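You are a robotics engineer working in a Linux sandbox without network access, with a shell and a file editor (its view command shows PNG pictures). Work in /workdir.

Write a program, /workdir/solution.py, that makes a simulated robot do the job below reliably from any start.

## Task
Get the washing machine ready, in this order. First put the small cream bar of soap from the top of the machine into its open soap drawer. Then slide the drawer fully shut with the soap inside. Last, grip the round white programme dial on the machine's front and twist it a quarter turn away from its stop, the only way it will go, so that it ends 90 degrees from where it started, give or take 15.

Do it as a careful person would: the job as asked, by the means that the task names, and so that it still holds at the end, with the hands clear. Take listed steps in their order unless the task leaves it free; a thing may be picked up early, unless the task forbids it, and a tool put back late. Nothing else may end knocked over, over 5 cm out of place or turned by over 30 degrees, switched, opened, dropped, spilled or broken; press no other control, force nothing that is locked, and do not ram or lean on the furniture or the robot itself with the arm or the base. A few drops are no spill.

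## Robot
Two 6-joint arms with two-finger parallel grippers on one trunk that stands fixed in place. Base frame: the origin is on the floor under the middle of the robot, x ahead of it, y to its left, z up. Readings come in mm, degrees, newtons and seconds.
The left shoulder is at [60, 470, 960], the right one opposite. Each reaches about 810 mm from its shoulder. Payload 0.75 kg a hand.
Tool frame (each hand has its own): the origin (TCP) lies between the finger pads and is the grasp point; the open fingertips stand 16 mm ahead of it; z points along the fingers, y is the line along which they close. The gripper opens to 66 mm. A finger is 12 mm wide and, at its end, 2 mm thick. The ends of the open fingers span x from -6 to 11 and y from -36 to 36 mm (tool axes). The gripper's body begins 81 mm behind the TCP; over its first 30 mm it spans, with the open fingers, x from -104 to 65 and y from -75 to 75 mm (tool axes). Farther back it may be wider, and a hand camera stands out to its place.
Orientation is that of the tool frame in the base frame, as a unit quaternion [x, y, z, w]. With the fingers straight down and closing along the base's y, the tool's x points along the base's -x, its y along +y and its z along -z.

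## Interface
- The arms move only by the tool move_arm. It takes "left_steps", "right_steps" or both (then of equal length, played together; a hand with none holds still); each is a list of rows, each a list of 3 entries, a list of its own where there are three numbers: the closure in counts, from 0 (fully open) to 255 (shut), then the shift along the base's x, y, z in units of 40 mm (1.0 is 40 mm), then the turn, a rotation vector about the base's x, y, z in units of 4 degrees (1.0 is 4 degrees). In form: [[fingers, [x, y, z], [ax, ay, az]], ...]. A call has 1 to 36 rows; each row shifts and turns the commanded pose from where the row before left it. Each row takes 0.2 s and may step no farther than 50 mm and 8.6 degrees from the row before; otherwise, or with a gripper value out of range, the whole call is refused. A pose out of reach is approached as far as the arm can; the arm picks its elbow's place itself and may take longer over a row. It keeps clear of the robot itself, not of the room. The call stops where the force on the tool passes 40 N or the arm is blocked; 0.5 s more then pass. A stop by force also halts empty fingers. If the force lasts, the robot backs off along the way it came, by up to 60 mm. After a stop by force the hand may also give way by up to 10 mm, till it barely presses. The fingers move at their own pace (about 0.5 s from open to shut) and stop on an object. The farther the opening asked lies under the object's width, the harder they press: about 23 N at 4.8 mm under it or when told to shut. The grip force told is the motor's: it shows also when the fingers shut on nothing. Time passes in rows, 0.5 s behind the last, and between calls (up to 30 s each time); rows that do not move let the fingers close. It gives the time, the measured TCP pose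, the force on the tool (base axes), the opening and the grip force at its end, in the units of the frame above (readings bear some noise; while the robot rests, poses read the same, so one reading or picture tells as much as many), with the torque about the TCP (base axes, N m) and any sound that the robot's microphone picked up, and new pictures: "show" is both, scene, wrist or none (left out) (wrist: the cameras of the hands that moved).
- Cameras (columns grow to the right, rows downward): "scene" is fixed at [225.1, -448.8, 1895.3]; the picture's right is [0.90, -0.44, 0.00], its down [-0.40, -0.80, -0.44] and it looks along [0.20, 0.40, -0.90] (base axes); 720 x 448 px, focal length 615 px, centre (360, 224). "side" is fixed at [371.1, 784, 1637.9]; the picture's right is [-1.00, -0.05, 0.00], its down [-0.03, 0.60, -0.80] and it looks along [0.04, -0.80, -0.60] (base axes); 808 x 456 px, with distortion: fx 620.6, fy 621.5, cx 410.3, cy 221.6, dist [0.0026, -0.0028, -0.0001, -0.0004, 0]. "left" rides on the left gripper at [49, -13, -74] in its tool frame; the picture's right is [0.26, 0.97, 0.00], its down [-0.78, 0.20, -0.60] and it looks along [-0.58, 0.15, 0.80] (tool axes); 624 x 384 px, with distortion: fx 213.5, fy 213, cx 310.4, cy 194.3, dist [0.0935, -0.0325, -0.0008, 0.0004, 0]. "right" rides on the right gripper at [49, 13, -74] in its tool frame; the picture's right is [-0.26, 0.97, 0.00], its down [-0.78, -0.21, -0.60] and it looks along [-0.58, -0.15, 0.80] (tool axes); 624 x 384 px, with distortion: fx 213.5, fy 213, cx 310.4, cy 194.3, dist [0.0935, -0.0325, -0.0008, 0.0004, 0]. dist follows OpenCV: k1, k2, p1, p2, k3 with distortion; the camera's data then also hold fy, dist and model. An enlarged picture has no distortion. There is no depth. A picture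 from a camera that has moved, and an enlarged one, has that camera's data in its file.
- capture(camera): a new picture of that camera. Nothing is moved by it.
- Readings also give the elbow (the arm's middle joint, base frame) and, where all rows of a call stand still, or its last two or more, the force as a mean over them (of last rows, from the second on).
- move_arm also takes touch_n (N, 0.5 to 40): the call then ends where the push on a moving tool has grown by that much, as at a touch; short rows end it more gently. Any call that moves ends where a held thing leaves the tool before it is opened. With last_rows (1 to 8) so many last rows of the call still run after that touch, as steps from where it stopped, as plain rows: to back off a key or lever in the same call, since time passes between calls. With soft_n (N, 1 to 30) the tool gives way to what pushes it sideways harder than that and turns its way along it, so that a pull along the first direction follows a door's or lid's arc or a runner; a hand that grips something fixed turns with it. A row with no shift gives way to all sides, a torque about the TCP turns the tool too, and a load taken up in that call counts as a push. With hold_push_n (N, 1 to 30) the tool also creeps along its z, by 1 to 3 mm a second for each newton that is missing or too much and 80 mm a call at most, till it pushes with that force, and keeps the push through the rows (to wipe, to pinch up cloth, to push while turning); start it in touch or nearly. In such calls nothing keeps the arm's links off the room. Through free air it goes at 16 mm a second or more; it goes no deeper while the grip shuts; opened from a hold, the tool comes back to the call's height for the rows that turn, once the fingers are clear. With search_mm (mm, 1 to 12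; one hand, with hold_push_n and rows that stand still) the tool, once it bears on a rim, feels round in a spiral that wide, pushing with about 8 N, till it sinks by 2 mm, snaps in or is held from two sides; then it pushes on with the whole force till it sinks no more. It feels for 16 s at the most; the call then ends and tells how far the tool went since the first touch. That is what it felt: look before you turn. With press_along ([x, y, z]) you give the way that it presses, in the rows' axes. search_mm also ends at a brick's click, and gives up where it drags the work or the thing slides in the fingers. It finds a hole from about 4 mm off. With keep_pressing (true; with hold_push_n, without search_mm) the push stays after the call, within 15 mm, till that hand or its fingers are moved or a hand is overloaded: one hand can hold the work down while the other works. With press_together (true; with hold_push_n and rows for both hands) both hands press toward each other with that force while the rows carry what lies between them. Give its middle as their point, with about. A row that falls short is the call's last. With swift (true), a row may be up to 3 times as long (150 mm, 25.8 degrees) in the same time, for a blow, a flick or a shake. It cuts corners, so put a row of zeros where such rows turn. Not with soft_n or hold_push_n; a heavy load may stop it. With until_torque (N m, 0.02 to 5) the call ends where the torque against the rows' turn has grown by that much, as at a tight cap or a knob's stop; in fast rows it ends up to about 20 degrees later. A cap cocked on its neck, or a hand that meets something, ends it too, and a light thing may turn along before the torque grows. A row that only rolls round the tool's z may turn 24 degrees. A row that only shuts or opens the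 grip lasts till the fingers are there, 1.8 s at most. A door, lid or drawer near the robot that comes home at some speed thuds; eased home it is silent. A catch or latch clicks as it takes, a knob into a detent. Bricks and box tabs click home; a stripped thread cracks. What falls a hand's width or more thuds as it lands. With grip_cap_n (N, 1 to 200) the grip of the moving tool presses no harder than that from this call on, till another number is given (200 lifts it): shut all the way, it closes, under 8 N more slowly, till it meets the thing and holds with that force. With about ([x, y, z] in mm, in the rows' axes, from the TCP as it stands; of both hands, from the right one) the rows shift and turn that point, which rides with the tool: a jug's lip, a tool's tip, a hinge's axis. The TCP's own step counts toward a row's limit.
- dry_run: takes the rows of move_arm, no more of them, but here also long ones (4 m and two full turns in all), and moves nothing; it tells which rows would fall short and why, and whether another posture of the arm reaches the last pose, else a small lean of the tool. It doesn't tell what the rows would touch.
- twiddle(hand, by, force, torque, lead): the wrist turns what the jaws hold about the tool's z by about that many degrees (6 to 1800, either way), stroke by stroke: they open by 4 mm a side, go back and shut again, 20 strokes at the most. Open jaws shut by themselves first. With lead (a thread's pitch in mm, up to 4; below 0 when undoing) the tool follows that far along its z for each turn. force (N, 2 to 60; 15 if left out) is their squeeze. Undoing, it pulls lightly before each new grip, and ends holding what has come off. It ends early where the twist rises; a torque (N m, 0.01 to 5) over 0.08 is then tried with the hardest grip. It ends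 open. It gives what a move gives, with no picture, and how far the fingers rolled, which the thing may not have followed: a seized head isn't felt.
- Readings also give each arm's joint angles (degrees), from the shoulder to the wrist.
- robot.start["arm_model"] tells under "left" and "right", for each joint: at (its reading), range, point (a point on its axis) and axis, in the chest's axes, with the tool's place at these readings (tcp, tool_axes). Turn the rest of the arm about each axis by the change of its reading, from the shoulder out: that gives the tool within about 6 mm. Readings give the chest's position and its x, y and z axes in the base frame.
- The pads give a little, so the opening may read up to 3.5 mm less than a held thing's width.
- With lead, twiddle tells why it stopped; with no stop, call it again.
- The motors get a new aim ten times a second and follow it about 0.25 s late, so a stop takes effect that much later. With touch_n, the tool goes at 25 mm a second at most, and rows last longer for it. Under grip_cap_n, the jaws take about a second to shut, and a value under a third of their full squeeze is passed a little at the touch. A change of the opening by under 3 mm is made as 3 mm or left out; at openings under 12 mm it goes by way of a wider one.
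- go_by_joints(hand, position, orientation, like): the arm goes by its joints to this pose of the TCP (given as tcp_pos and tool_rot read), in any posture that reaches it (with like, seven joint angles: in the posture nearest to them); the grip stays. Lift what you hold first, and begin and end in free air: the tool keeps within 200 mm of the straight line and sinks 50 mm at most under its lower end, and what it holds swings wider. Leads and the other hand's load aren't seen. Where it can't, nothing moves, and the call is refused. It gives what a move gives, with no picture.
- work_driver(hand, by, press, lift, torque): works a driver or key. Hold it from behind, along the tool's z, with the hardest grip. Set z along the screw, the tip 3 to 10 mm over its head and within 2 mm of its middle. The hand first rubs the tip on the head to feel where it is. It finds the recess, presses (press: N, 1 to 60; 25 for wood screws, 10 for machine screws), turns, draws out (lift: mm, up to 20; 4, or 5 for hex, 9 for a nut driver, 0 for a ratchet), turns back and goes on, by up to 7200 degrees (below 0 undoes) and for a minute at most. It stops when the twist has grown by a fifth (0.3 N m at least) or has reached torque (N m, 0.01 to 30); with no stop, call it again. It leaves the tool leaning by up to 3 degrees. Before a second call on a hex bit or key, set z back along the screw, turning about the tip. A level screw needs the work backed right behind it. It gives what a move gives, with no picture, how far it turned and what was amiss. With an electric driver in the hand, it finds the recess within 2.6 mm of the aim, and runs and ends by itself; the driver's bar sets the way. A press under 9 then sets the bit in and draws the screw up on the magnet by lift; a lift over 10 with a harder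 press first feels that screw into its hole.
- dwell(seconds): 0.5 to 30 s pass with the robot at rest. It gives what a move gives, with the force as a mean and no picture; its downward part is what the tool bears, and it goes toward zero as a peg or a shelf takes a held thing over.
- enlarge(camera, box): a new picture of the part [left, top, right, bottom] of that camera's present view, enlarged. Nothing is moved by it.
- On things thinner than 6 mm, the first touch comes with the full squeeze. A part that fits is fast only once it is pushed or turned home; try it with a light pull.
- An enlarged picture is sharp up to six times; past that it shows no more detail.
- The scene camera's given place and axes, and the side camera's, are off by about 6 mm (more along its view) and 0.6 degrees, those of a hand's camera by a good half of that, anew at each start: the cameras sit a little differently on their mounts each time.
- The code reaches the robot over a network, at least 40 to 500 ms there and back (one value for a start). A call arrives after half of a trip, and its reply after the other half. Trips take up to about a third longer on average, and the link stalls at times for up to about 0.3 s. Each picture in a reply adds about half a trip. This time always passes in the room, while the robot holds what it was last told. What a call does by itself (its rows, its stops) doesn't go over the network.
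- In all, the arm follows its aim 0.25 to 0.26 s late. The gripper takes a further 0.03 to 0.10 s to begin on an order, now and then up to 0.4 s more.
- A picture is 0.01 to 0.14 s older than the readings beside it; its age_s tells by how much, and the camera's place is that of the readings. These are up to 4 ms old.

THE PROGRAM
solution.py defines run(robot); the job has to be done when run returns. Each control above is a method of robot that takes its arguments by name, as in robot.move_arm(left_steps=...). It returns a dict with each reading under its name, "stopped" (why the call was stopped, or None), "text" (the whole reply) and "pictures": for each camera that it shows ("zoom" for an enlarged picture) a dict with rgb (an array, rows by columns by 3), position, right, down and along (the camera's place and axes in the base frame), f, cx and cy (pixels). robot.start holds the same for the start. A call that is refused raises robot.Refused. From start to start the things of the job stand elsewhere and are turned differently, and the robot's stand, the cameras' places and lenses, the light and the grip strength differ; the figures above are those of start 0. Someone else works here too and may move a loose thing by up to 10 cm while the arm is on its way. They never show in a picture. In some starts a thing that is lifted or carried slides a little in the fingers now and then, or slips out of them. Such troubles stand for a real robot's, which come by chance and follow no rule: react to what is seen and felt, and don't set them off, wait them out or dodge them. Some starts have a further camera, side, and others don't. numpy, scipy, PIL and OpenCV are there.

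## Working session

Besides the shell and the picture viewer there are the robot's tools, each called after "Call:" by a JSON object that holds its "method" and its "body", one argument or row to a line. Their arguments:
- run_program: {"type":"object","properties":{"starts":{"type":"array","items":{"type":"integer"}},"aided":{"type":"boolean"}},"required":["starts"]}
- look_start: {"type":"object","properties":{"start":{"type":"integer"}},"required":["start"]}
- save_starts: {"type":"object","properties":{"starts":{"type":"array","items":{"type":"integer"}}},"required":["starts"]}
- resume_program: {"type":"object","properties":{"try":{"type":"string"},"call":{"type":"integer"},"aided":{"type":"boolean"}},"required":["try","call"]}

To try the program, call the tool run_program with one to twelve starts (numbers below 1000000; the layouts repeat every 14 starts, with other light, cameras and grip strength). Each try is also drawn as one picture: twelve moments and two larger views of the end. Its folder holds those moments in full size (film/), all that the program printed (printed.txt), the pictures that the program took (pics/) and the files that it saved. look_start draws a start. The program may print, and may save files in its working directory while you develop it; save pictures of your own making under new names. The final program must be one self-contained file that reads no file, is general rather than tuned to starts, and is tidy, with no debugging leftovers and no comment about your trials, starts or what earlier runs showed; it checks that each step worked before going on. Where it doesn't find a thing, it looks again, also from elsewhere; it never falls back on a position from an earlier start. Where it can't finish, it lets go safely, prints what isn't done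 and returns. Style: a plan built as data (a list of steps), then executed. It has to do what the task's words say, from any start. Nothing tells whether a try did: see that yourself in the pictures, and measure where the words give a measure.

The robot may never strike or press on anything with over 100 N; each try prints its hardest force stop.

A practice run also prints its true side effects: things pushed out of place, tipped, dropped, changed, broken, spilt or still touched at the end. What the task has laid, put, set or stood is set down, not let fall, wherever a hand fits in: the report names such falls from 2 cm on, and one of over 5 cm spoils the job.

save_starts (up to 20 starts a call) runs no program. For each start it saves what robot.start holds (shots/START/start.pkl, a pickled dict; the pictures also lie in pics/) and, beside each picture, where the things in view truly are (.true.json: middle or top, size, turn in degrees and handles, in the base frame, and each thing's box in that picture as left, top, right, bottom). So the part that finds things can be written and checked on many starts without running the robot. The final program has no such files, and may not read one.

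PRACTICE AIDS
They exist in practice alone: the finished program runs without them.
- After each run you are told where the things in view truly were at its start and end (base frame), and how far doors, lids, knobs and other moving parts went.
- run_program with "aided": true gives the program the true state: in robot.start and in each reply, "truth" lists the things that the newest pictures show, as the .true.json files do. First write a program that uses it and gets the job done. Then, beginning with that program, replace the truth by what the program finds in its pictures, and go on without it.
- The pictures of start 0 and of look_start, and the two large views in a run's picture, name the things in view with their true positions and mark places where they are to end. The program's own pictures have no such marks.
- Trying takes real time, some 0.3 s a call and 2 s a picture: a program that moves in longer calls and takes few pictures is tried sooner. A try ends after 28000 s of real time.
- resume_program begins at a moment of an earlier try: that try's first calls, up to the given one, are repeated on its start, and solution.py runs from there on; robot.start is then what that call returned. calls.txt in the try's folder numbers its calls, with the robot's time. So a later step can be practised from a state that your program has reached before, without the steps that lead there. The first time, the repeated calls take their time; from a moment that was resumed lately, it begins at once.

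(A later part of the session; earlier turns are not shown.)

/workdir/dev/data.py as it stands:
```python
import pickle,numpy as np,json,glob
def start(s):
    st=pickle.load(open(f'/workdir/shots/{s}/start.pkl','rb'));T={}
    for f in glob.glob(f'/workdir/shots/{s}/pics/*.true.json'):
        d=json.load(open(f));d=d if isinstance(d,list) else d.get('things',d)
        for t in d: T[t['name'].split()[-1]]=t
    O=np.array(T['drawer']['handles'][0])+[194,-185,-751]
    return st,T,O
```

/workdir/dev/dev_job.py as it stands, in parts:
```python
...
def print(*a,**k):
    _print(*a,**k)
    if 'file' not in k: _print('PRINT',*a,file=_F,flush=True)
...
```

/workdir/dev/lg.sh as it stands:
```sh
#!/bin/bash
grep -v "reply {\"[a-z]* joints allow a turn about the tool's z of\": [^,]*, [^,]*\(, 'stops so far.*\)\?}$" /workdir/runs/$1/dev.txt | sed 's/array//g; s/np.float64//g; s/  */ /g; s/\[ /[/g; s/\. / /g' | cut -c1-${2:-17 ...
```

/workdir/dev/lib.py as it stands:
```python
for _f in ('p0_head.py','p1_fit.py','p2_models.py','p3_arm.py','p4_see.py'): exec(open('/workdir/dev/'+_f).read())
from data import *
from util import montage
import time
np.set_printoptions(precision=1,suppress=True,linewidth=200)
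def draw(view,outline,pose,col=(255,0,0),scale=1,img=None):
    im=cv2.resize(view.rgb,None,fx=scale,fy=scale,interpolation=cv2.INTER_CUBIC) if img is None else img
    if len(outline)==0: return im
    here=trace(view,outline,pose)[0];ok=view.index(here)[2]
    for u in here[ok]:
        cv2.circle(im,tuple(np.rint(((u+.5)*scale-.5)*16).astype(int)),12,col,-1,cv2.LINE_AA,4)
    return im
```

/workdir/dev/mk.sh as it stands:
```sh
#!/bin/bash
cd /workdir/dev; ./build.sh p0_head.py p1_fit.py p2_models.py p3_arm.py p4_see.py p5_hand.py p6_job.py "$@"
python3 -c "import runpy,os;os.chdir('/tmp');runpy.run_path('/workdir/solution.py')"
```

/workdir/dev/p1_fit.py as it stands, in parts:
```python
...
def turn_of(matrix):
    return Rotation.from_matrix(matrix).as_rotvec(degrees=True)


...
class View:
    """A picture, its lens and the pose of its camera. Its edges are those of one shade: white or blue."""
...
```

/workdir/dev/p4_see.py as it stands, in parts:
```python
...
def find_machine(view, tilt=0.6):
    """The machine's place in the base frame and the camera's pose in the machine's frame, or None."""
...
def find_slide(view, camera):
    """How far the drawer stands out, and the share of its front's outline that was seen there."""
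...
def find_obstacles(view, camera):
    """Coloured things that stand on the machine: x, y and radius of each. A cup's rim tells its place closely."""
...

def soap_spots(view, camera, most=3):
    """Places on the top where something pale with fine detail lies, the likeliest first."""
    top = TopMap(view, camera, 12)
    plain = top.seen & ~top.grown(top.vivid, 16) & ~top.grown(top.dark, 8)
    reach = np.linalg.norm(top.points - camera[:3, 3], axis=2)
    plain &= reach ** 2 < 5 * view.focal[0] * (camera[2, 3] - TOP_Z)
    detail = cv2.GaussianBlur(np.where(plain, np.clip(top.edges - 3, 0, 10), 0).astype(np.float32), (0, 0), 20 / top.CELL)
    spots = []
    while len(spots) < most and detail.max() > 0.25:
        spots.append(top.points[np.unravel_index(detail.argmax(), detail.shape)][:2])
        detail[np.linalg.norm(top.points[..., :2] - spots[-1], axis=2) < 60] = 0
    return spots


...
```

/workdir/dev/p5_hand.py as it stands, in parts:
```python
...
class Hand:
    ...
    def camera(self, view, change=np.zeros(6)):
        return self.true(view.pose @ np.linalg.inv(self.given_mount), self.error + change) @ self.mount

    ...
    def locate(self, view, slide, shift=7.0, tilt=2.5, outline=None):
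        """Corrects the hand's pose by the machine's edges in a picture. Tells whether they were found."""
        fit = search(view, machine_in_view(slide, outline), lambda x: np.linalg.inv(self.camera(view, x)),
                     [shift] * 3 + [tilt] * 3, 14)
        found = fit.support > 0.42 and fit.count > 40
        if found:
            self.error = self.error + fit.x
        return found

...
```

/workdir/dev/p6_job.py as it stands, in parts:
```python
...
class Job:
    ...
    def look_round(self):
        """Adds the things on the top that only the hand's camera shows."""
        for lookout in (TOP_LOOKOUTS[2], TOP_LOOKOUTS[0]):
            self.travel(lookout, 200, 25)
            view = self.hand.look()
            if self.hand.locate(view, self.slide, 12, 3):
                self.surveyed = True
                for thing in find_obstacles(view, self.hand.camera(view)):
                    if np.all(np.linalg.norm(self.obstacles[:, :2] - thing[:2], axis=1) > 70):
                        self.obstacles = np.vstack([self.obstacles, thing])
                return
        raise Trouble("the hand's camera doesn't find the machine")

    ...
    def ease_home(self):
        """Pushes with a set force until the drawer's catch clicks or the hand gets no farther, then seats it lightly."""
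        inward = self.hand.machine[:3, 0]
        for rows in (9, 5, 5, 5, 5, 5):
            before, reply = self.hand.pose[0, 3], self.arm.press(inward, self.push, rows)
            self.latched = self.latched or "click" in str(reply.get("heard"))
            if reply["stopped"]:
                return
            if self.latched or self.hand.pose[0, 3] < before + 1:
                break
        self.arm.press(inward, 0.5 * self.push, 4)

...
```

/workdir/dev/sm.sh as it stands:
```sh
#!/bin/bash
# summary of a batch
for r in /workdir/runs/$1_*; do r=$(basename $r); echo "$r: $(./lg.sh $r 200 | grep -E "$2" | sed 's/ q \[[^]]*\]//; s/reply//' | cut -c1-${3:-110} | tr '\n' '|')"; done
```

```bash
cd /workdir/dev && cat > t19.py <<'E'
exec(open('lib.py').read())
from multiprocessing import Pool
cv2.setNumThreads(1)
def work(s):
    st,T,O=start(s);v=View(st['pictures']['scene']);f=find_machine(v)
    if f is None: res=None
    else:
        m,c=f;ob=find_obstacles(v,c);cup=(np.array(T['cup']['centre'])-O)[:2] if 'cup' in T else None
        res=(np.linalg.norm((m[:3,3]-O)[:2]),turn_of(m[:3,:3])[2],find_slide(v,c)[0],(np.linalg.norm(ob[:,:2]-cup,axis=1).min() if len(ob) else 999) if cup is not None else -1)
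    r=st['pictures']['right']['rgb'].astype(float);fing=r[330:380,20:120].reshape(-1,3)
    g=r.mean(2);noise=np.median(np.abs(g-cv2.blur(g,(3,3))));hi=np.percentile(r.reshape(-1,3),97,axis=0)
    return s,res,hi,noise,np.percentile(np.abs(cv2.Laplacian(cv2.GaussianBlur(g,(0,0),.7),cv2.CV_64F)),99)/hi.mean()*100
if __name__=='__main__':
    with Pool(2) as p: R=p.map(work,range(100,160))
    print('none',[r[0] for r in R if r[1] is None]);A=np.array([[r[0],*r[1]] for r in R if r[1]])
    for k,n in ((1,'pos'),(2,'yaw'),(4,'cup')): print(n,A[np.argsort(-np.abs(A[:,k]))[:6]][:,[0,k]].tolist().__repr__()[:0],[(int(a[0]),round(float(a[k]),1)) for a in A[np.argsort(-np.abs(A[:,k]))[:7]]])
    print('slide',Counter(A[:,3].tolist()))
    for n,key in (('dark',lambda r:r[2].mean()),('bright',lambda r:-r[2].mean()),('warm',lambda r:r[2][2]/r[2][0]),('cool',lambda r:r[2][0]/r[2][2]),('noisy',lambda r:-r[3]/r[2].mean()),('blur',lambda r:r[4])):
        print(n,[(r[0],round(float(key(r)),3)) for r in sorted(R,key=key)[:6]])
E
time python3 t19.py
```

```text
none []
pos  [(133, 18.2), (100, 16.1), (123, 14.3), (158, 14.0), (101, 13.2), (126, 13.2), (129, 12.4)]
yaw  [(119, 1.0), (127, 0.9), (106, 0.8), (153, 0.8), (143, -0.8), (107, 0.7), (102, -0.6)]
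cup  [(159, 539.5), (119, 45.3), (143, 40.4), (130, 4.2), (154, 4.1), (127, 3.8), (105, 3.5)]
slide Counter({170.0: 57, 171.0: 3})
dark [(157, 167.667), (102, 182.667), (120, 183.0), (125, 186.0), (153, 187.333), (116, 188.667)]
bright [(107, -255.0), (122, -255.0), (113, -250.85), (136, -249.667), (145, -247.0), (112, -236.667)]
warm [(157, 0.914), (149, 0.945), (138, 0.95), (101, 0.952), (155, 0.976), (144, 0.983)]
cool [(127, 0.776), (105, 0.853), (143, 0.873), (125, 0.888), (115, 0.913), (141, 0.917)]
noisy [(103, -0.007), (147, -0.006), (140, -0.006), (132, -0.006), (129, -0.006), (121, -0.006)]
blur [(115, 9.1), (158, 9.132), (113, 9.245), (128, 9.338), (101, 9.964), (100, 10.13)]
real	1m59.570s
user	3m38.484s
sys	0m1.665s
```

```bash
cd /workdir/dev && python3 - <<'E'
s=open('p6_job.py').read()
s=s.replace('''                for thing in find_obstacles(view, self.hand.camera(view)):
                    if np.all(np.linalg.norm(self.obstacles[:, :2] - thing[:2], axis=1) > 70):
                        self.obstacles = np.vstack([self.obstacles, thing])
''','''                self.obstacles = merged(self.obstacles, find_obstacles(view, self.hand.camera(view)))
''')
s=s.replace("for rows in (9, 5, 5, 5, 5, 5):","for rows in (10, 6, 6, 6, 6, 6, 6):")
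open('p6_job.py','w').write(s)
s=open('p4_see.py').read()
s=s.replace('''def soap_spots(''','''def merged(*lists):
    """All these obstacles, but none that is known roughly where the same one is known closely."""
    things = np.vstack(lists)
    same = np.linalg.norm(things[:, None, :2] - things[:, :2], axis=2) < 70
    return things[~(same & (things[:, 2] < things[:, 2:])).any(1)]


def soap_spots(''')
open('p4_see.py','w').write(s)
s=open('p5_hand.py').read()
s=s.replace("[shift] * 3 + [tilt] * 3, 14)","[shift] * 3 + [tilt] * 3, 14, tries=12)")
open('p5_hand.py','w').write(s)
E
python3 -c "
exec(open('lib.py').read())
print(merged(np.array([[0,0,52.],[300,0,39]]),np.array([[30,0,39.],[305,0,52],[100,200,52]])),merged(np.zeros((0,3)),np.zeros((0,3))).shape)"; ./mk.sh dev_log.py dev_job.py
```

```text
[[300.   0.  39.]
 [ 30.   0.  39.]
 [100. 200.  52.]] (0, 3)
```

Call:
{"method": "run_program", "body": {
  "starts": [157,107,122,113,127,105,143,103,115,158,119,159],
  "aided": true
}}

```text
start 157: the program ran to its end; ended at 168 s after 64 calls; force stops 0; side effects: none; picture: runs/021_start157/film.png
truly, at the start (base frame, mm): guest soap middle [636.0, -283.0, 860.0], turned 120.0 degrees; washing machine soap drawer middle [437.0, 15.0, 770.0], slid to 170.0 (shut 0.0, open 200.0); washing machine program dial middle [516.0, -165.0, 776.0], turned to 0.0 degrees (shut 0.0, open 315.0); washing powder cup middle [557.0, 10.0, 905.0], turned -90.0 degrees
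truly, at the end (base frame, mm): guest soap middle [618.0, 58.0, 751.0], turned 1.0 degrees; washing machine soap drawer middle [607.0, 15.0, 770.0], slid to -0.0 (shut 0.0, open 200.0); washing machine program dial middle [516.0, -165.0, 776.0], turned to 90.1 degrees (shut 0.0, open 315.0); washing machine power button middle [524.0, -320.0, 760.0], slid to -0.0 (shut 0.0, open 2.0); washing powder cup middle [557.0, 10.0, 905.0], turned -90.0 degrees; washing machine start button middle [524.0, -425.0, 760.0], slid to -0.0 (shut 0.0, open 2.0)
truly, parts that move: washing machine soap drawer slides from 0 (shut) to 200 (open) mm: 170 at the start, -0 to 170 on the way, -0 at the end; washing machine program dial turns from 0 (shut) to 315 (open) degrees: 0 at the start, 0 to 91.5 on the way, 90.1 at the end; washing machine power button slides from 0 (shut) to 2 (open) mm: -0 at the start, -0 to -0 on the way, -0 at the end; washing machine start button slides from 0 (shut) to 2 (open) mm: -0 at the start, -0 to -0 on the way, -0 at the end; washing machine door turns from 0 (shut) to 130 (open) degrees: 0 at the start, 0 to 0 on the way, 0 at the end
The soap is in the drawer, the drawer is shut and the dial is turned.

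start 107: the program ran to its end; ended at 194 s after 86 calls; force stops 0; side effects: none; picture: runs/021_start107/film.png
truly, at the start (base frame, mm): guest soap middle [643.0, -168.0, 860.0], turned 143.0 degrees; washing machine soap drawer middle [437.0, 16.0, 770.0], slid to 170.0 (shut 0.0, open 200.0); washing machine program dial middle [516.0, -165.0, 776.0], turned to 0.0 degrees (shut 0.0, open 315.0); washing machine power button middle [524.0, -320.0, 760.0], slid to -0.0 (shut 0.0, open 2.0); washing machine start button middle [524.0, -425.0, 760.0], slid to -0.0 (shut 0.0, open 2.0); washing powder cup middle [685.0, -59.0, 905.0], turned -90.0 degrees
truly, at the end (base frame, mm): guest soap middle [615.0, 58.0, 751.0], turned -4.0 degrees; washing machine soap drawer middle [607.0, 16.0, 770.0], slid to -0.0 (shut 0.0, open 200.0); washing machine program dial middle [516.0, -165.0, 776.0], turned to 90.5 degrees (shut 0.0, open 315.0); washing machine power button middle [524.0, -320.0, 760.0], slid to -0.0 (shut 0.0, open 2.0); washing powder cup middle [685.0, -59.0, 905.0], turned -90.0 degrees; washing machine start button middle [524.0, -425.0, 760.0], slid to -0.0 (shut 0.0, open 2.0)
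truly, parts that move: washing machine soap drawer slides from 0 (shut) to 200 (open) mm: 170 at the start, -0 to 170 on the way, -0 at the end; washing machine program dial turns from 0 (shut) to 315 (open) degrees: 0 at the start, 0 to 90.9 on the way, 90.5 at the end; washing machine power button slides from 0 (shut) to 2 (open) mm: -0 at the start, -0 to -0 on the way, -0 at the end; washing machine start button slides from 0 (shut) to 2 (open) mm: -0 at the start, -0 to -0 on the way, -0 at the end; washing machine door turns from 0 (shut) to 130 (open) degrees: 0 at the start, 0 to 0 on the way, 0 at the end
take the soap: the soap is no longer seen where it lay
take the soap: the soap is no longer seen where it lay
The soap is in the drawer, the drawer is shut and the dial is turned.

start 122: the program ran to its end; ended at 156 s after 66 calls; force stops 0; side effects: none; picture: runs/021_start122/film.png
truly, at the start (base frame, mm): guest soap middle [612.0, -296.0, 860.0], turned 39.0 degrees; washing machine soap drawer middle [437.0, 16.0, 770.0], slid to 170.0 (shut 0.0, open 200.0); washing machine program dial middle [516.0, -165.0, 776.0], turned to 0.0 degrees (shut 0.0, open 315.0); washing machine power button middle [524.0, -320.0, 760.0], slid to -0.0 (shut 0.0, open 2.0); washing powder cup middle [556.0, 10.0, 905.0], turned -90.0 degrees; washing machine start button middle [524.0, -425.0, 760.0], slid to -0.0 (shut 0.0, open 2.0)
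truly, at the end (base frame, mm): guest soap middle [619.0, 58.0, 751.0], turned -4.0 degrees; washing machine soap drawer middle [607.0, 16.0, 770.0], slid to -0.0 (shut 0.0, open 200.0); washing machine program dial middle [516.0, -165.0, 776.0], turned to 90.1 degrees (shut 0.0, open 315.0); washing machine power button middle [524.0, -320.0, 760.0], slid to -0.0 (shut 0.0, open 2.0); washing powder cup middle [556.0, 10.0, 905.0], turned -90.0 degrees; washing machine start button middle [524.0, -425.0, 760.0], slid to -0.0 (shut 0.0, open 2.0)
truly, parts that move: washing machine soap drawer slides from 0 (shut) to 200 (open) mm: 170 at the start, -0 to 170 on the way, -0 at the end; washing machine program dial turns from 0 (shut) to 315 (open) degrees: 0 at the start, 0 to 91.2 on the way, 90.1 at the end; washing machine power button slides from 0 (shut) to 2 (open) mm: -0 at the start, -0 to -0 on the way, -0 at the end; washing machine start button slides from 0 (shut) to 2 (open) mm: -0 at the start, -0 to -0 on the way, -0 at the end; washing machine door turns from 0 (shut) to 130 (open) degrees: 0 at the start, 0 to 0 on the way, 0 at the end
The soap is in the drawer, the drawer is shut and the dial is turned.

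start 113: the program ran to its end; ended at 178 s after 76 calls; force stops 0; side effects: none; picture: runs/021_start113/film.png
truly, at the start (base frame, mm): guest soap middle [726.0, -195.0, 860.0], turned 82.0 degrees; washing machine soap drawer middle [387.0, 16.0, 770.0], slid to 170.0 (shut 0.0, open 200.0); washing machine program dial middle [466.0, -165.0, 776.0], turned to 0.0 degrees (shut 0.0, open 315.0); washing powder cup middle [635.0, 81.0, 905.0], turned -90.0 degrees
truly, at the end (base frame, mm): guest soap middle [566.0, 59.0, 751.0], turned 3.0 degrees; washing machine soap drawer middle [557.0, 16.0, 770.0], slid to -0.0 (shut 0.0, open 200.0); washing machine program dial middle [466.0, -165.0, 776.0], turned to 89.5 degrees (shut 0.0, open 315.0); washing machine power button middle [474.0, -320.0, 760.0], slid to -0.0 (shut 0.0, open 2.0); washing machine start button middle [474.0, -425.0, 760.0], slid to -0.0 (shut 0.0, open 2.0); washing powder cup middle [635.0, 81.0, 905.0], turned -90.0 degrees
truly, parts that move: washing machine soap drawer slides from 0 (shut) to 200 (open) mm: 170 at the start, -0 to 170 on the way, -0 at the end; washing machine program dial turns from 0 (shut) to 315 (open) degrees: 0 at the start, 0 to 92.5 on the way, 89.5 at the end; washing machine power button slides from 0 (shut) to 2 (open) mm: -0 at the start, -0 to -0 on the way, -0 at the end; washing machine start button slides from 0 (shut) to 2 (open) mm: -0 at the start, -0 to -0 on the way, -0 at the end; washing machine door turns from 0 (shut) to 130 (open) degrees: 0 at the start, 0 to 0 on the way, 0 at the end
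The soap is in the drawer, the drawer is shut and the dial is turned.

start 127: the program ran to its end; ended at 164 s after 77 calls; force stops 0; side effects: none; picture: runs/021_start127/film.png
truly, at the start (base frame, mm): guest soap middle [726.0, -195.0, 860.0], turned 82.0 degrees; washing machine soap drawer middle [387.0, 16.0, 770.0], slid to 170.0 (shut 0.0, open 200.0); washing machine program dial middle [466.0, -165.0, 776.0], turned to 0.0 degrees (shut 0.0, open 315.0); washing powder cup middle [635.0, 81.0, 905.0], turned -90.0 degrees
truly, at the end (base frame, mm): guest soap middle [568.0, 59.0, 751.0], turned 3.0 degrees; washing machine soap drawer middle [557.0, 16.0, 770.0], slid to -0.0 (shut 0.0, open 200.0); washing machine program dial middle [466.0, -165.0, 776.0], turned to 89.5 degrees (shut 0.0, open 315.0); washing machine power button middle [474.0, -320.0, 760.0], slid to -0.0 (shut 0.0, open 2.0); washing machine start button middle [474.0, -425.0, 760.0], slid to -0.0 (shut 0.0, open 2.0); washing powder cup middle [635.0, 81.0, 905.0], turned -90.0 degrees
truly, parts that move: washing machine soap drawer slides from 0 (shut) to 200 (open) mm: 170 at the start, -0 to 171.5 on the way, -0 at the end; washing machine program dial turns from 0 (shut) to 315 (open) degrees: 0 at the start, 0 to 92.6 on the way, 89.5 at the end; washing machine power button slides from 0 (shut) to 2 (open) mm: -0 at the start, -0 to -0 on the way, -0 at the end; washing machine start button slides from 0 (shut) to 2 (open) mm: -0 at the start, -0 to -0 on the way, -0 at the end; washing machine drum turns from 0 (shut) to 120 (open) degrees: 0 at the start, 0 to 0 on the way, 0 at the end; washing machine door turns from 0 (shut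) to 130 (open) degrees: 0 at the start, 0 to 0 on the way, 0 at the end
The soap is in the drawer, the drawer is shut and the dial is turned.

start 105: the program ran to its end; ended at 154 s after 68 calls; force stops 0; side effects: none; picture: runs/021_start105/film.png
truly, at the start (base frame, mm): guest soap middle [705.0, -247.0, 860.0], turned -81.0 degrees; washing machine soap drawer middle [437.0, 15.0, 770.0], slid to 170.0 (shut 0.0, open 200.0); washing machine program dial middle [516.0, -165.0, 776.0], turned to 0.0 degrees (shut 0.0, open 315.0); washing powder cup middle [685.0, 78.0, 905.0], turned -90.0 degrees
truly, at the end (base frame, mm): guest soap middle [620.0, 57.0, 751.0], turned 179.0 degrees; washing machine soap drawer middle [607.0, 15.0, 770.0], slid to -0.0 (shut 0.0, open 200.0); washing machine program dial middle [516.0, -165.0, 776.0], turned to 90.4 degrees (shut 0.0, open 315.0); washing machine power button middle [524.0, -320.0, 760.0], slid to -0.0 (shut 0.0, open 2.0); washing machine start button middle [524.0, -425.0, 760.0], slid to -0.0 (shut 0.0, open 2.0); washing powder cup middle [685.0, 78.0, 905.0], turned -90.0 degrees
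truly, parts that move: washing machine soap drawer slides from 0 (shut) to 200 (open) mm: 170 at the start, -0 to 170 on the way, -0 at the end; washing machine program dial turns from 0 (shut) to 315 (open) degrees: 0 at the start, 0 to 91.1 on the way, 90.4 at the end; washing machine power button slides from 0 (shut) to 2 (open) mm: -0 at the start, -0 to -0 on the way, -0 at the end; washing machine start button slides from 0 (shut) to 2 (open) mm: -0 at the start, -0 to -0 on the way, -0 at the end; washing machine door turns from 0 (shut) to 130 (open) degrees: 0 at the start, 0 to 0 on the way, 0 at the end
The soap is in the drawer, the drawer is shut and the dial is turned.

start 143: the program ran to its end; ended at 160 s after 70 calls; force stops 0; side effects: none; picture: runs/021_start143/film.png
truly, at the start (base frame, mm): guest soap middle [636.0, -283.0, 860.0], turned 120.0 degrees; washing machine soap drawer middle [437.0, 16.0, 770.0], slid to 170.0 (shut 0.0, open 200.0); washing machine program dial middle [516.0, -165.0, 776.0], turned to 0.0 degrees (shut 0.0, open 315.0); washing powder cup middle [557.0, 10.0, 905.0], turned -90.0 degrees; washing machine power button middle [524.0, -320.0, 760.0], slid to -0.0 (shut 0.0, open 2.0); washing machine start button middle [524.0, -425.0, 760.0], slid to -0.0 (shut 0.0, open 2.0)
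truly, at the end (base frame, mm): guest soap middle [616.0, 59.0, 751.0], turned -2.0 degrees; washing machine soap drawer middle [607.0, 16.0, 770.0], slid to -0.0 (shut 0.0, open 200.0); washing machine program dial middle [516.0, -165.0, 776.0], turned to 89.4 degrees (shut 0.0, open 315.0); washing machine power button middle [524.0, -320.0, 760.0], slid to -0.0 (shut 0.0, open 2.0); washing powder cup middle [557.0, 10.0, 905.0], turned -90.0 degrees; washing machine start button middle [524.0, -425.0, 760.0], slid to -0.0 (shut 0.0, open 2.0)
truly, parts that move: washing machine soap drawer slides from 0 (shut) to 200 (open) mm: 170 at the start, -0 to 171.8 on the way, -0 at the end; washing machine program dial turns from 0 (shut) to 315 (open) degrees: 0 at the start, 0 to 95.4 on the way, 89.4 at the end; washing machine power button slides from 0 (shut) to 2 (open) mm: -0 at the start, -0 to -0 on the way, -0 at the end; washing machine start button slides from 0 (shut) to 2 (open) mm: -0 at the start, -0 to -0 on the way, -0 at the end; washing machine door turns from 0 (shut) to 130 (open) degrees: 0 at the start, 0 to 0 on the way, 0 at the end
The soap is in the drawer, the drawer is shut and the dial is turned.

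start 103: the program ran to its end; ended at 145 s after 67 calls; force stops 0; side effects: none; picture: runs/021_start103/film.png
truly, at the start (base frame, mm): guest soap middle [644.0, -184.0, 860.0], turned -34.0 degrees; washing machine soap drawer middle [387.0, 15.0, 770.0], slid to 170.0 (shut 0.0, open 200.0); washing machine program dial middle [466.0, -165.0, 776.0], turned to 0.0 degrees (shut 0.0, open 315.0); washing powder cup middle [635.0, 72.0, 905.0], turned -90.0 degrees; washing machine power button middle [474.0, -320.0, 760.0], slid to -0.0 (shut 0.0, open 2.0); washing machine start button middle [474.0, -425.0, 760.0], slid to -0.0 (shut 0.0, open 2.0)
truly, at the end (base frame, mm): guest soap middle [570.0, 58.0, 751.0], turned -176.0 degrees; washing machine soap drawer middle [557.0, 15.0, 770.0], slid to -0.0 (shut 0.0, open 200.0); washing machine program dial middle [466.0, -165.0, 776.0], turned to 89.6 degrees (shut 0.0, open 315.0); washing machine power button middle [474.0, -320.0, 760.0], slid to -0.0 (shut 0.0, open 2.0); washing machine start button middle [474.0, -425.0, 760.0], slid to -0.0 (shut 0.0, open 2.0); washing powder cup middle [635.0, 72.0, 905.0], turned -90.0 degrees
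truly, parts that move: washing machine soap drawer slides from 0 (shut) to 200 (open) mm: 170 at the start, -0 to 170 on the way, -0 at the end; washing machine program dial turns from 0 (shut) to 315 (open) degrees: 0 at the start, 0 to 92.4 on the way, 89.6 at the end; washing machine power button slides from 0 (shut) to 2 (open) mm: -0 at the start, -0 to -0 on the way, -0 at the end; washing machine start button slides from 0 (shut) to 2 (open) mm: -0 at the start, -0 to -0 on the way, -0 at the end; washing machine door turns from 0 (shut) to 130 (open) degrees: 0 at the start, 0 to 0 on the way, 0 at the end
The soap is in the drawer, the drawer is shut and the dial is turned.

start 115: the program ran to its end; ended at 161 s after 64 calls; force stops 0; side effects: none; picture: runs/021_start115/film.png
truly, at the start (base frame, mm): guest soap middle [636.0, -283.0, 860.0], turned 120.0 degrees; washing machine soap drawer middle [437.0, 16.0, 770.0], slid to 170.0 (shut 0.0, open 200.0); washing machine program dial middle [516.0, -165.0, 776.0], turned to 0.0 degrees (shut 0.0, open 315.0); washing powder cup middle [557.0, 10.0, 905.0], turned -90.0 degrees
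truly, at the end (base frame, mm): guest soap middle [619.0, 61.0, 751.0], turned -1.0 degrees; washing machine soap drawer middle [607.0, 16.0, 770.0], slid to -0.0 (shut 0.0, open 200.0); washing machine program dial middle [516.0, -165.0, 776.0], turned to 89.5 degrees (shut 0.0, open 315.0); washing machine power button middle [524.0, -320.0, 760.0], slid to -0.0 (shut 0.0, open 2.0); washing powder cup middle [557.0, 10.0, 905.0], turned -90.0 degrees; washing machine start button middle [524.0, -425.0, 760.0], slid to -0.0 (shut 0.0, open 2.0)
truly, parts that move: washing machine soap drawer slides from 0 (shut) to 200 (open) mm: 170 at the start, -0 to 171.7 on the way, -0 at the end; washing machine program dial turns from 0 (shut) to 315 (open) degrees: 0 at the start, 0 to 92.8 on the way, 89.5 at the end; washing machine power button slides from 0 (shut) to 2 (open) mm: -0 at the start, -0 to -0 on the way, -0 at the end; washing machine start button slides from 0 (shut) to 2 (open) mm: -0 at the start, -0 to -0 on the way, -0 at the end; washing machine door turns from 0 (shut) to 130 (open) degrees: 0 at the start, 0 to 0 on the way, 0 at the end
The soap is in the drawer, the drawer is shut and the dial is turned.

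start 158: the program ran to its end; ended at 145 s after 65 calls; force stops 0; side effects: none; picture: runs/021_start158/film.png
truly, at the start (base frame, mm): guest soap middle [590.0, -266.0, 860.0], turned 169.0 degrees; washing machine soap drawer middle [387.0, 15.0, 770.0], slid to 170.0 (shut 0.0, open 200.0); washing machine program dial middle [466.0, -165.0, 776.0], turned to 0.0 degrees (shut 0.0, open 315.0); washing powder cup middle [525.0, 10.0, 905.0], turned -90.0 degrees
truly, at the end (base frame, mm): guest soap middle [570.0, 58.0, 751.0], turned 2.0 degrees; washing machine soap drawer middle [557.0, 15.0, 770.0], slid to -0.0 (shut 0.0, open 200.0); washing machine program dial middle [466.0, -165.0, 776.0], turned to 89.9 degrees (shut 0.0, open 315.0); washing machine power button middle [474.0, -320.0, 760.0], slid to -0.0 (shut 0.0, open 2.0); washing powder cup middle [525.0, 10.0, 905.0], turned -90.0 degrees; washing machine start button middle [474.0, -425.0, 760.0], slid to -0.0 (shut 0.0, open 2.0)
truly, parts that move: washing machine soap drawer slides from 0 (shut) to 200 (open) mm: 170 at the start, -0 to 173.2 on the way, -0 at the end; washing machine program dial turns from 0 (shut) to 315 (open) degrees: 0 at the start, 0 to 91.8 on the way, 89.9 at the end; washing machine power button slides from 0 (shut) to 2 (open) mm: -0 at the start, -0 to -0 on the way, -0 at the end; washing machine start button slides from 0 (shut) to 2 (open) mm: -0 at the start, -0 to -0 on the way, -0 at the end; washing machine door turns from 0 (shut) to 130 (open) degrees: 0 at the start, 0 to 0 on the way, 0 at the end
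The soap is in the drawer, the drawer is shut and the dial is turned.

start 119: the program ran to its end; ended at 161 s after 66 calls; force stops 0; side effects: none; picture: runs/021_start119/film.png
truly, at the start (base frame, mm): guest soap middle [705.0, -247.0, 860.0], turned -81.0 degrees; washing machine soap drawer middle [437.0, 16.0, 770.0], slid to 170.0 (shut 0.0, open 200.0); washing machine program dial middle [516.0, -165.0, 776.0], turned to 0.0 degrees (shut 0.0, open 315.0); washing powder cup middle [685.0, 78.0, 905.0], turned -90.0 degrees
truly, at the end (base frame, mm): guest soap middle [616.0, 59.0, 751.0], turned -179.0 degrees; washing machine soap drawer middle [607.0, 16.0, 770.0], slid to -0.0 (shut 0.0, open 200.0); washing machine program dial middle [516.0, -165.0, 776.0], turned to 90.0 degrees (shut 0.0, open 315.0); washing machine power button middle [524.0, -320.0, 760.0], slid to -0.0 (shut 0.0, open 2.0); washing machine start button middle [524.0, -425.0, 760.0], slid to -0.0 (shut 0.0, open 2.0); washing powder cup middle [685.0, 78.0, 905.0], turned -90.0 degrees
truly, parts that move: washing machine soap drawer slides from 0 (shut) to 200 (open) mm: 170 at the start, -0 to 170 on the way, -0 at the end; washing machine program dial turns from 0 (shut) to 315 (open) degrees: 0 at the start, 0 to 91.7 on the way, 90 at the end; washing machine power button slides from 0 (shut) to 2 (open) mm: -0 at the start, -0 to -0 on the way, -0 at the end; washing machine start button slides from 0 (shut) to 2 (open) mm: -0 at the start, -0 to -0 on the way, -0 at the end; washing machine door turns from 0 (shut) to 130 (open) degrees: 0 at the start, 0 to 0 on the way, 0 at the end
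The soap is in the drawer, the drawer is shut and the dial is turned.

start 159: the program ran to its end; ended at 196 s after 86 calls; force stops 0; side effects: none; picture: runs/021_start159/film.png
truly, at the start (base frame, mm): guest soap middle [644.0, -184.0, 860.0], turned -34.0 degrees; washing machine soap drawer middle [387.0, 15.0, 770.0], slid to 170.0 (shut 0.0, open 200.0); washing machine program dial middle [466.0, -165.0, 776.0], turned to 0.0 degrees (shut 0.0, open 315.0); washing powder cup middle [635.0, 72.0, 905.0], turned -90.0 degrees; washing machine power button middle [474.0, -320.0, 760.0], slid to -0.0 (shut 0.0, open 2.0); washing machine start button middle [474.0, -425.0, 760.0], slid to -0.0 (shut 0.0, open 2.0)
truly, at the end (base frame, mm): guest soap middle [560.0, 62.0, 751.0], turned -180.0 degrees; washing machine soap drawer middle [557.0, 15.0, 770.0], slid to -0.0 (shut 0.0, open 200.0); washing machine program dial middle [466.0, -165.0, 776.0], turned to 89.5 degrees (shut 0.0, open 315.0); washing machine power button middle [474.0, -320.0, 760.0], slid to -0.0 (shut 0.0, open 2.0); washing machine start button middle [474.0, -425.0, 760.0], slid to -0.0 (shut 0.0, open 2.0); washing powder cup middle [635.0, 72.0, 905.0], turned -90.0 degrees
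truly, parts that move: washing machine soap drawer slides from 0 (shut) to 200 (open) mm: 170 at the start, -0 to 170 on the way, -0 at the end; washing machine program dial turns from 0 (shut) to 315 (open) degrees: 0 at the start, 0 to 92.5 on the way, 89.5 at the end; washing machine power button slides from 0 (shut) to 2 (open) mm: -0 at the start, -0 to -0 on the way, -0 at the end; washing machine start button slides from 0 (shut) to 2 (open) mm: -0 at the start, -0 to -0 on the way, -0 at the end; washing machine door turns from 0 (shut) to 130 (open) degrees: 0 at the start, 0 to 0 on the way, 0 at the end
take the soap: the soap slipped out of the fingers
The soap is in the drawer, the drawer is shut and the dial is turned.
```

```bash
cd /workdir/dev && ./lg.sh 021_start107 150 | grep -v "^ drive\|^ locate" | sed -n '/== take the soap/,/ grip /p'; ./lg.sh 021_start159 190 | grep -v "^look\|^ locate"| sed -n '/ grip /,/touch/p' | head -20 | cut -c1-170;  ./sm.sh 021 "^ cream|^ drawer|^ locate False|^ dial N" 24
```

```text
== take the soap
look 1 find_soap/take_soap hand [-59.8 -31.4 1025.4] gap 65.9 mount [0.5 2.6 -2.8]
 spot None lastfit 0.00 n 72 true (([117., -3., 860.]), 53.0, 0)
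 spot (([115.8, -2.9]), (52.7), ([0., 0., 0.])) lastfit 0.35 n 90 true (([117., -3., 860.]), 53.0, 0)
 touch take pitch 39 skew 0 d 654 rel 26 st 551 room 18
look 2 see_soap_again/close_in hand [68.4 -66.4 966.4] gap 65.9 mount [0.5 2.6 -2.9]
 spot (([106.7, 5.9]), (53.7), ([4.3, 0.5, -0.5])) lastfit 0.70 n 74 true (([117., -3., 860.]), 53.0, 0)
 touch take pitch 39 skew 0 d 650 rel 26 st 548 room 12
look 3 see_soap_again/close_in hand [77.7 -31.2 907.4] gap 65.9 mount [0.5 2.6 -2.8]
 spot (([105.5, 5.2]), (54.1), ([-0.1, -0.1, -0.1])) lastfit 0.65 n 66 true (([117., -3., 860.]), 53.0, 0)
look 4 see_soap_again/close_in hand [94.8 -7.4 871.1] gap 65.9 mount [0.5 2.6 -2.8]
 spot None lastfit 0.53 n 58 true (([117., -3., 860.]), 53.0, 0)
PRINT take the soap: the soap is no longer seen where it lay
== FAILED take the soap
== back off
== take the soap
look 5 find_soap/take_soap hand [-60.1 -28.6 1025.7] gap 65.9 mount [0.5 2.6 -2.8]
 spot (([121.3, -3.6]), (52.8), ([0.1, -0 , -0 ])) lastfit 0.00 n 74 true (([117., -3., 860.]), 53.0, 0)
 touch take pitch 42 skew 0 d 658 rel 26 st 549 room 17
look 6 see_soap_again/close_in hand [70.5 -73.6 958.4] gap 65.9 mount [0.5 2.6 -2.8]
 spot (([105.4, 8.1]), (54.7), ([3.8, 0.9, -0.8])) lastfit 0.76 n 70 true (([117., -3., 860.]), 53.0, 0)
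 touch take pitch 39 skew 0 d 650 rel 26 st 551 room 11
look 7 see_soap_again/close_in hand [79.3 -28.5 908.3] gap 65.9 mount [0.5 2.6 -2.8]
 spot (([104.3, 5 ]), (54.9), ([0 , 0.1, 0.2])) lastfit 0.60 n 67 true (([117., -3., 860.]), 53.0, 0)
look 8 see_soap_again/close_in hand [93.7 -8.8 872.6] gap 65.9 mount [0.5 2.6 -2.8]
 spot None lastfit 0.46 n 59 true (([117., -3., 860.]), 53.0, 0)
PRINT take the soap: the soap is no longer seen where it lay
== FAILED take the soap
== back off
== take the soap
look 9 find_soap/take_soap hand [-60.4 -29.8 1022.9] gap 65.9 mount [0.5 2.6 -2.8]
 spot (([120.4, -2.3]), (51.7), ([1.4, 0 , -0.3])) lastfit 0.88 n 82 true (([117., -3., 860.]), 53.0, 0)
 touch take pitch 39 skew 0 d 658 rel 25 st 547 room 16
look 10 see_soap_again/close_in hand [71.1 -64.7 960.9] gap 65.9 mount [0.5 2.6 -2.8]
 spot (([110.2, 7.7]), (54.0), ([6.6, 0.3, -0.6])) lastfit 0.71 n 74 true (([117., -3., 860.]), 53.0, 0)
 touch take pitch 36 skew 0 d 654 rel 26 st 553 room 10
look 11 see_soap_again/close_in hand [83.1 -27.5 912 ] gap 65.9 mount [0.5 2.6 -2.8]
 spot (([111.4, 5.5]), (54.2), ([-0.6, -0.2, -0.1])) lastfit 0.69 n 69 true (([117., -3., 860.]), 53.0, 0)
look 12 see_soap_again/close_in hand [101.8 -8.9 869.4] gap 65.9 mount [0.5 2.6 -2.8]
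 spot (([112 , 4.2]), (54.3), ([-0.4, -0 , -0 ])) lastfit 0.70 n 58 true (([117., -3., 860.]), 53.0, 0)
 grip [-7 -0 16.6] ang 54.0 gap 47.0 28.8
 grip [-4.6 -0 17.1] ang 53.8 gap 46.9 33.2
 reply {'stopped in row 5 (right hand)': 'the held thing left the tool; the commanded pose is now the measured one'}
 drive [158.3 -45 902.2] err [-0.4 -2.4 -1.2] 0.7 deg q [17 40 66 33 48 -53.] F [-12 -3 -3.] st 538 t 41.3 stopped in row 5 (right hand): the held thing left the tool; th
PRINT take the soap: the soap slipped out of the fingers
== FAILED take the soap
== back off
 drive [144.7 -66.2 968.6] err [2.6 -0.3 -2.6] 0.2 deg q [15 34 65 30 55 -50.] F [-3 0 -10.] st 538 t 45.5 
== take the soap
 drive [-84.7 215 900 ] err [-1.4 -3 -0.7] 3.9 deg q [54 37 69 16 46 134.] F [4 4 6.] st 522 t 53.9 
 find_slide ((170.0), (0.623720532712994))
 drawer True 170.0 true 170.0 (([158., -33., 860.]), 58.0, 0)
 cream 0
 drive [-84.7 165 900 ] err [-3 -6.8 -6.5] 2.4 deg q [50 29 85 21 39 128.] F [14 18 -2.] st 486 t 57.0 
 find_slide ((169.0), (0.6004978702172761))
 drawer True 169.0 true 170.0 (([158., -33., 860.]), 58.0, 0)
 cream 0
 drive [-60 -30 1020.] err [-6.2 6.6 -3.8] 3.6 deg q [39 9 87 -2 70 24.] F [14 13 4.] st 482 t 63.4 
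 spot (([163.1, -32.5]), (57.8), ([1.3, -0 , -0.4])) lastfit 0.95 n 82 true (([158., -33., 860.]), 58.0, 0)
 touch take pitch 36 skew 0 d 644 rel 33 st 532 room 127
 grip [-8.1 -0 18.5] ang 54.6 gap 47.1 33.2
021_start103:  drawer True 170.0 true | cream 1461| drawer True 1.0 true -0|
021_start105:  drawer True 170.0 true | cream 1865| drawer True 1.0 true -0|
021_start107:  drawer True 170.0 true | cream 1061| drawer True 1.0 true -0|
021_start113:  drawer True 169.0 true | cream 666| drawer True 0.0 true -0|
021_start115:  drawer True 171.0 true | cream 1758| drawer True 0.0 true -0|
021_start119:  drawer True 170.0 true | cream 1934| drawer True 0.0 true -0|
021_start122:  drawer True 169.0 true | cream 893| drawer True 0.0 true -0|
021_start127:  drawer True 171.0 true | cream 1738| drawer True 2.0 true -0|
021_start143:  locate False [6.1 1.9 -| drawer True 172.0 true | cream 1872| drawer True 0.0 true -0|
021_start157:  drawer True 169.0 true | cream 1859| drawer True 0.0 true -0|
021_start158:  drawer True 173.0 true | cream 1776| drawer True 0.0 true -0|
021_start159:  drawer True 170.0 true | cream 0| drawer True 169.0 true | cream 0| drawer True 170.0 true | cream 1229| drawer True 2.0 true -0|
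```

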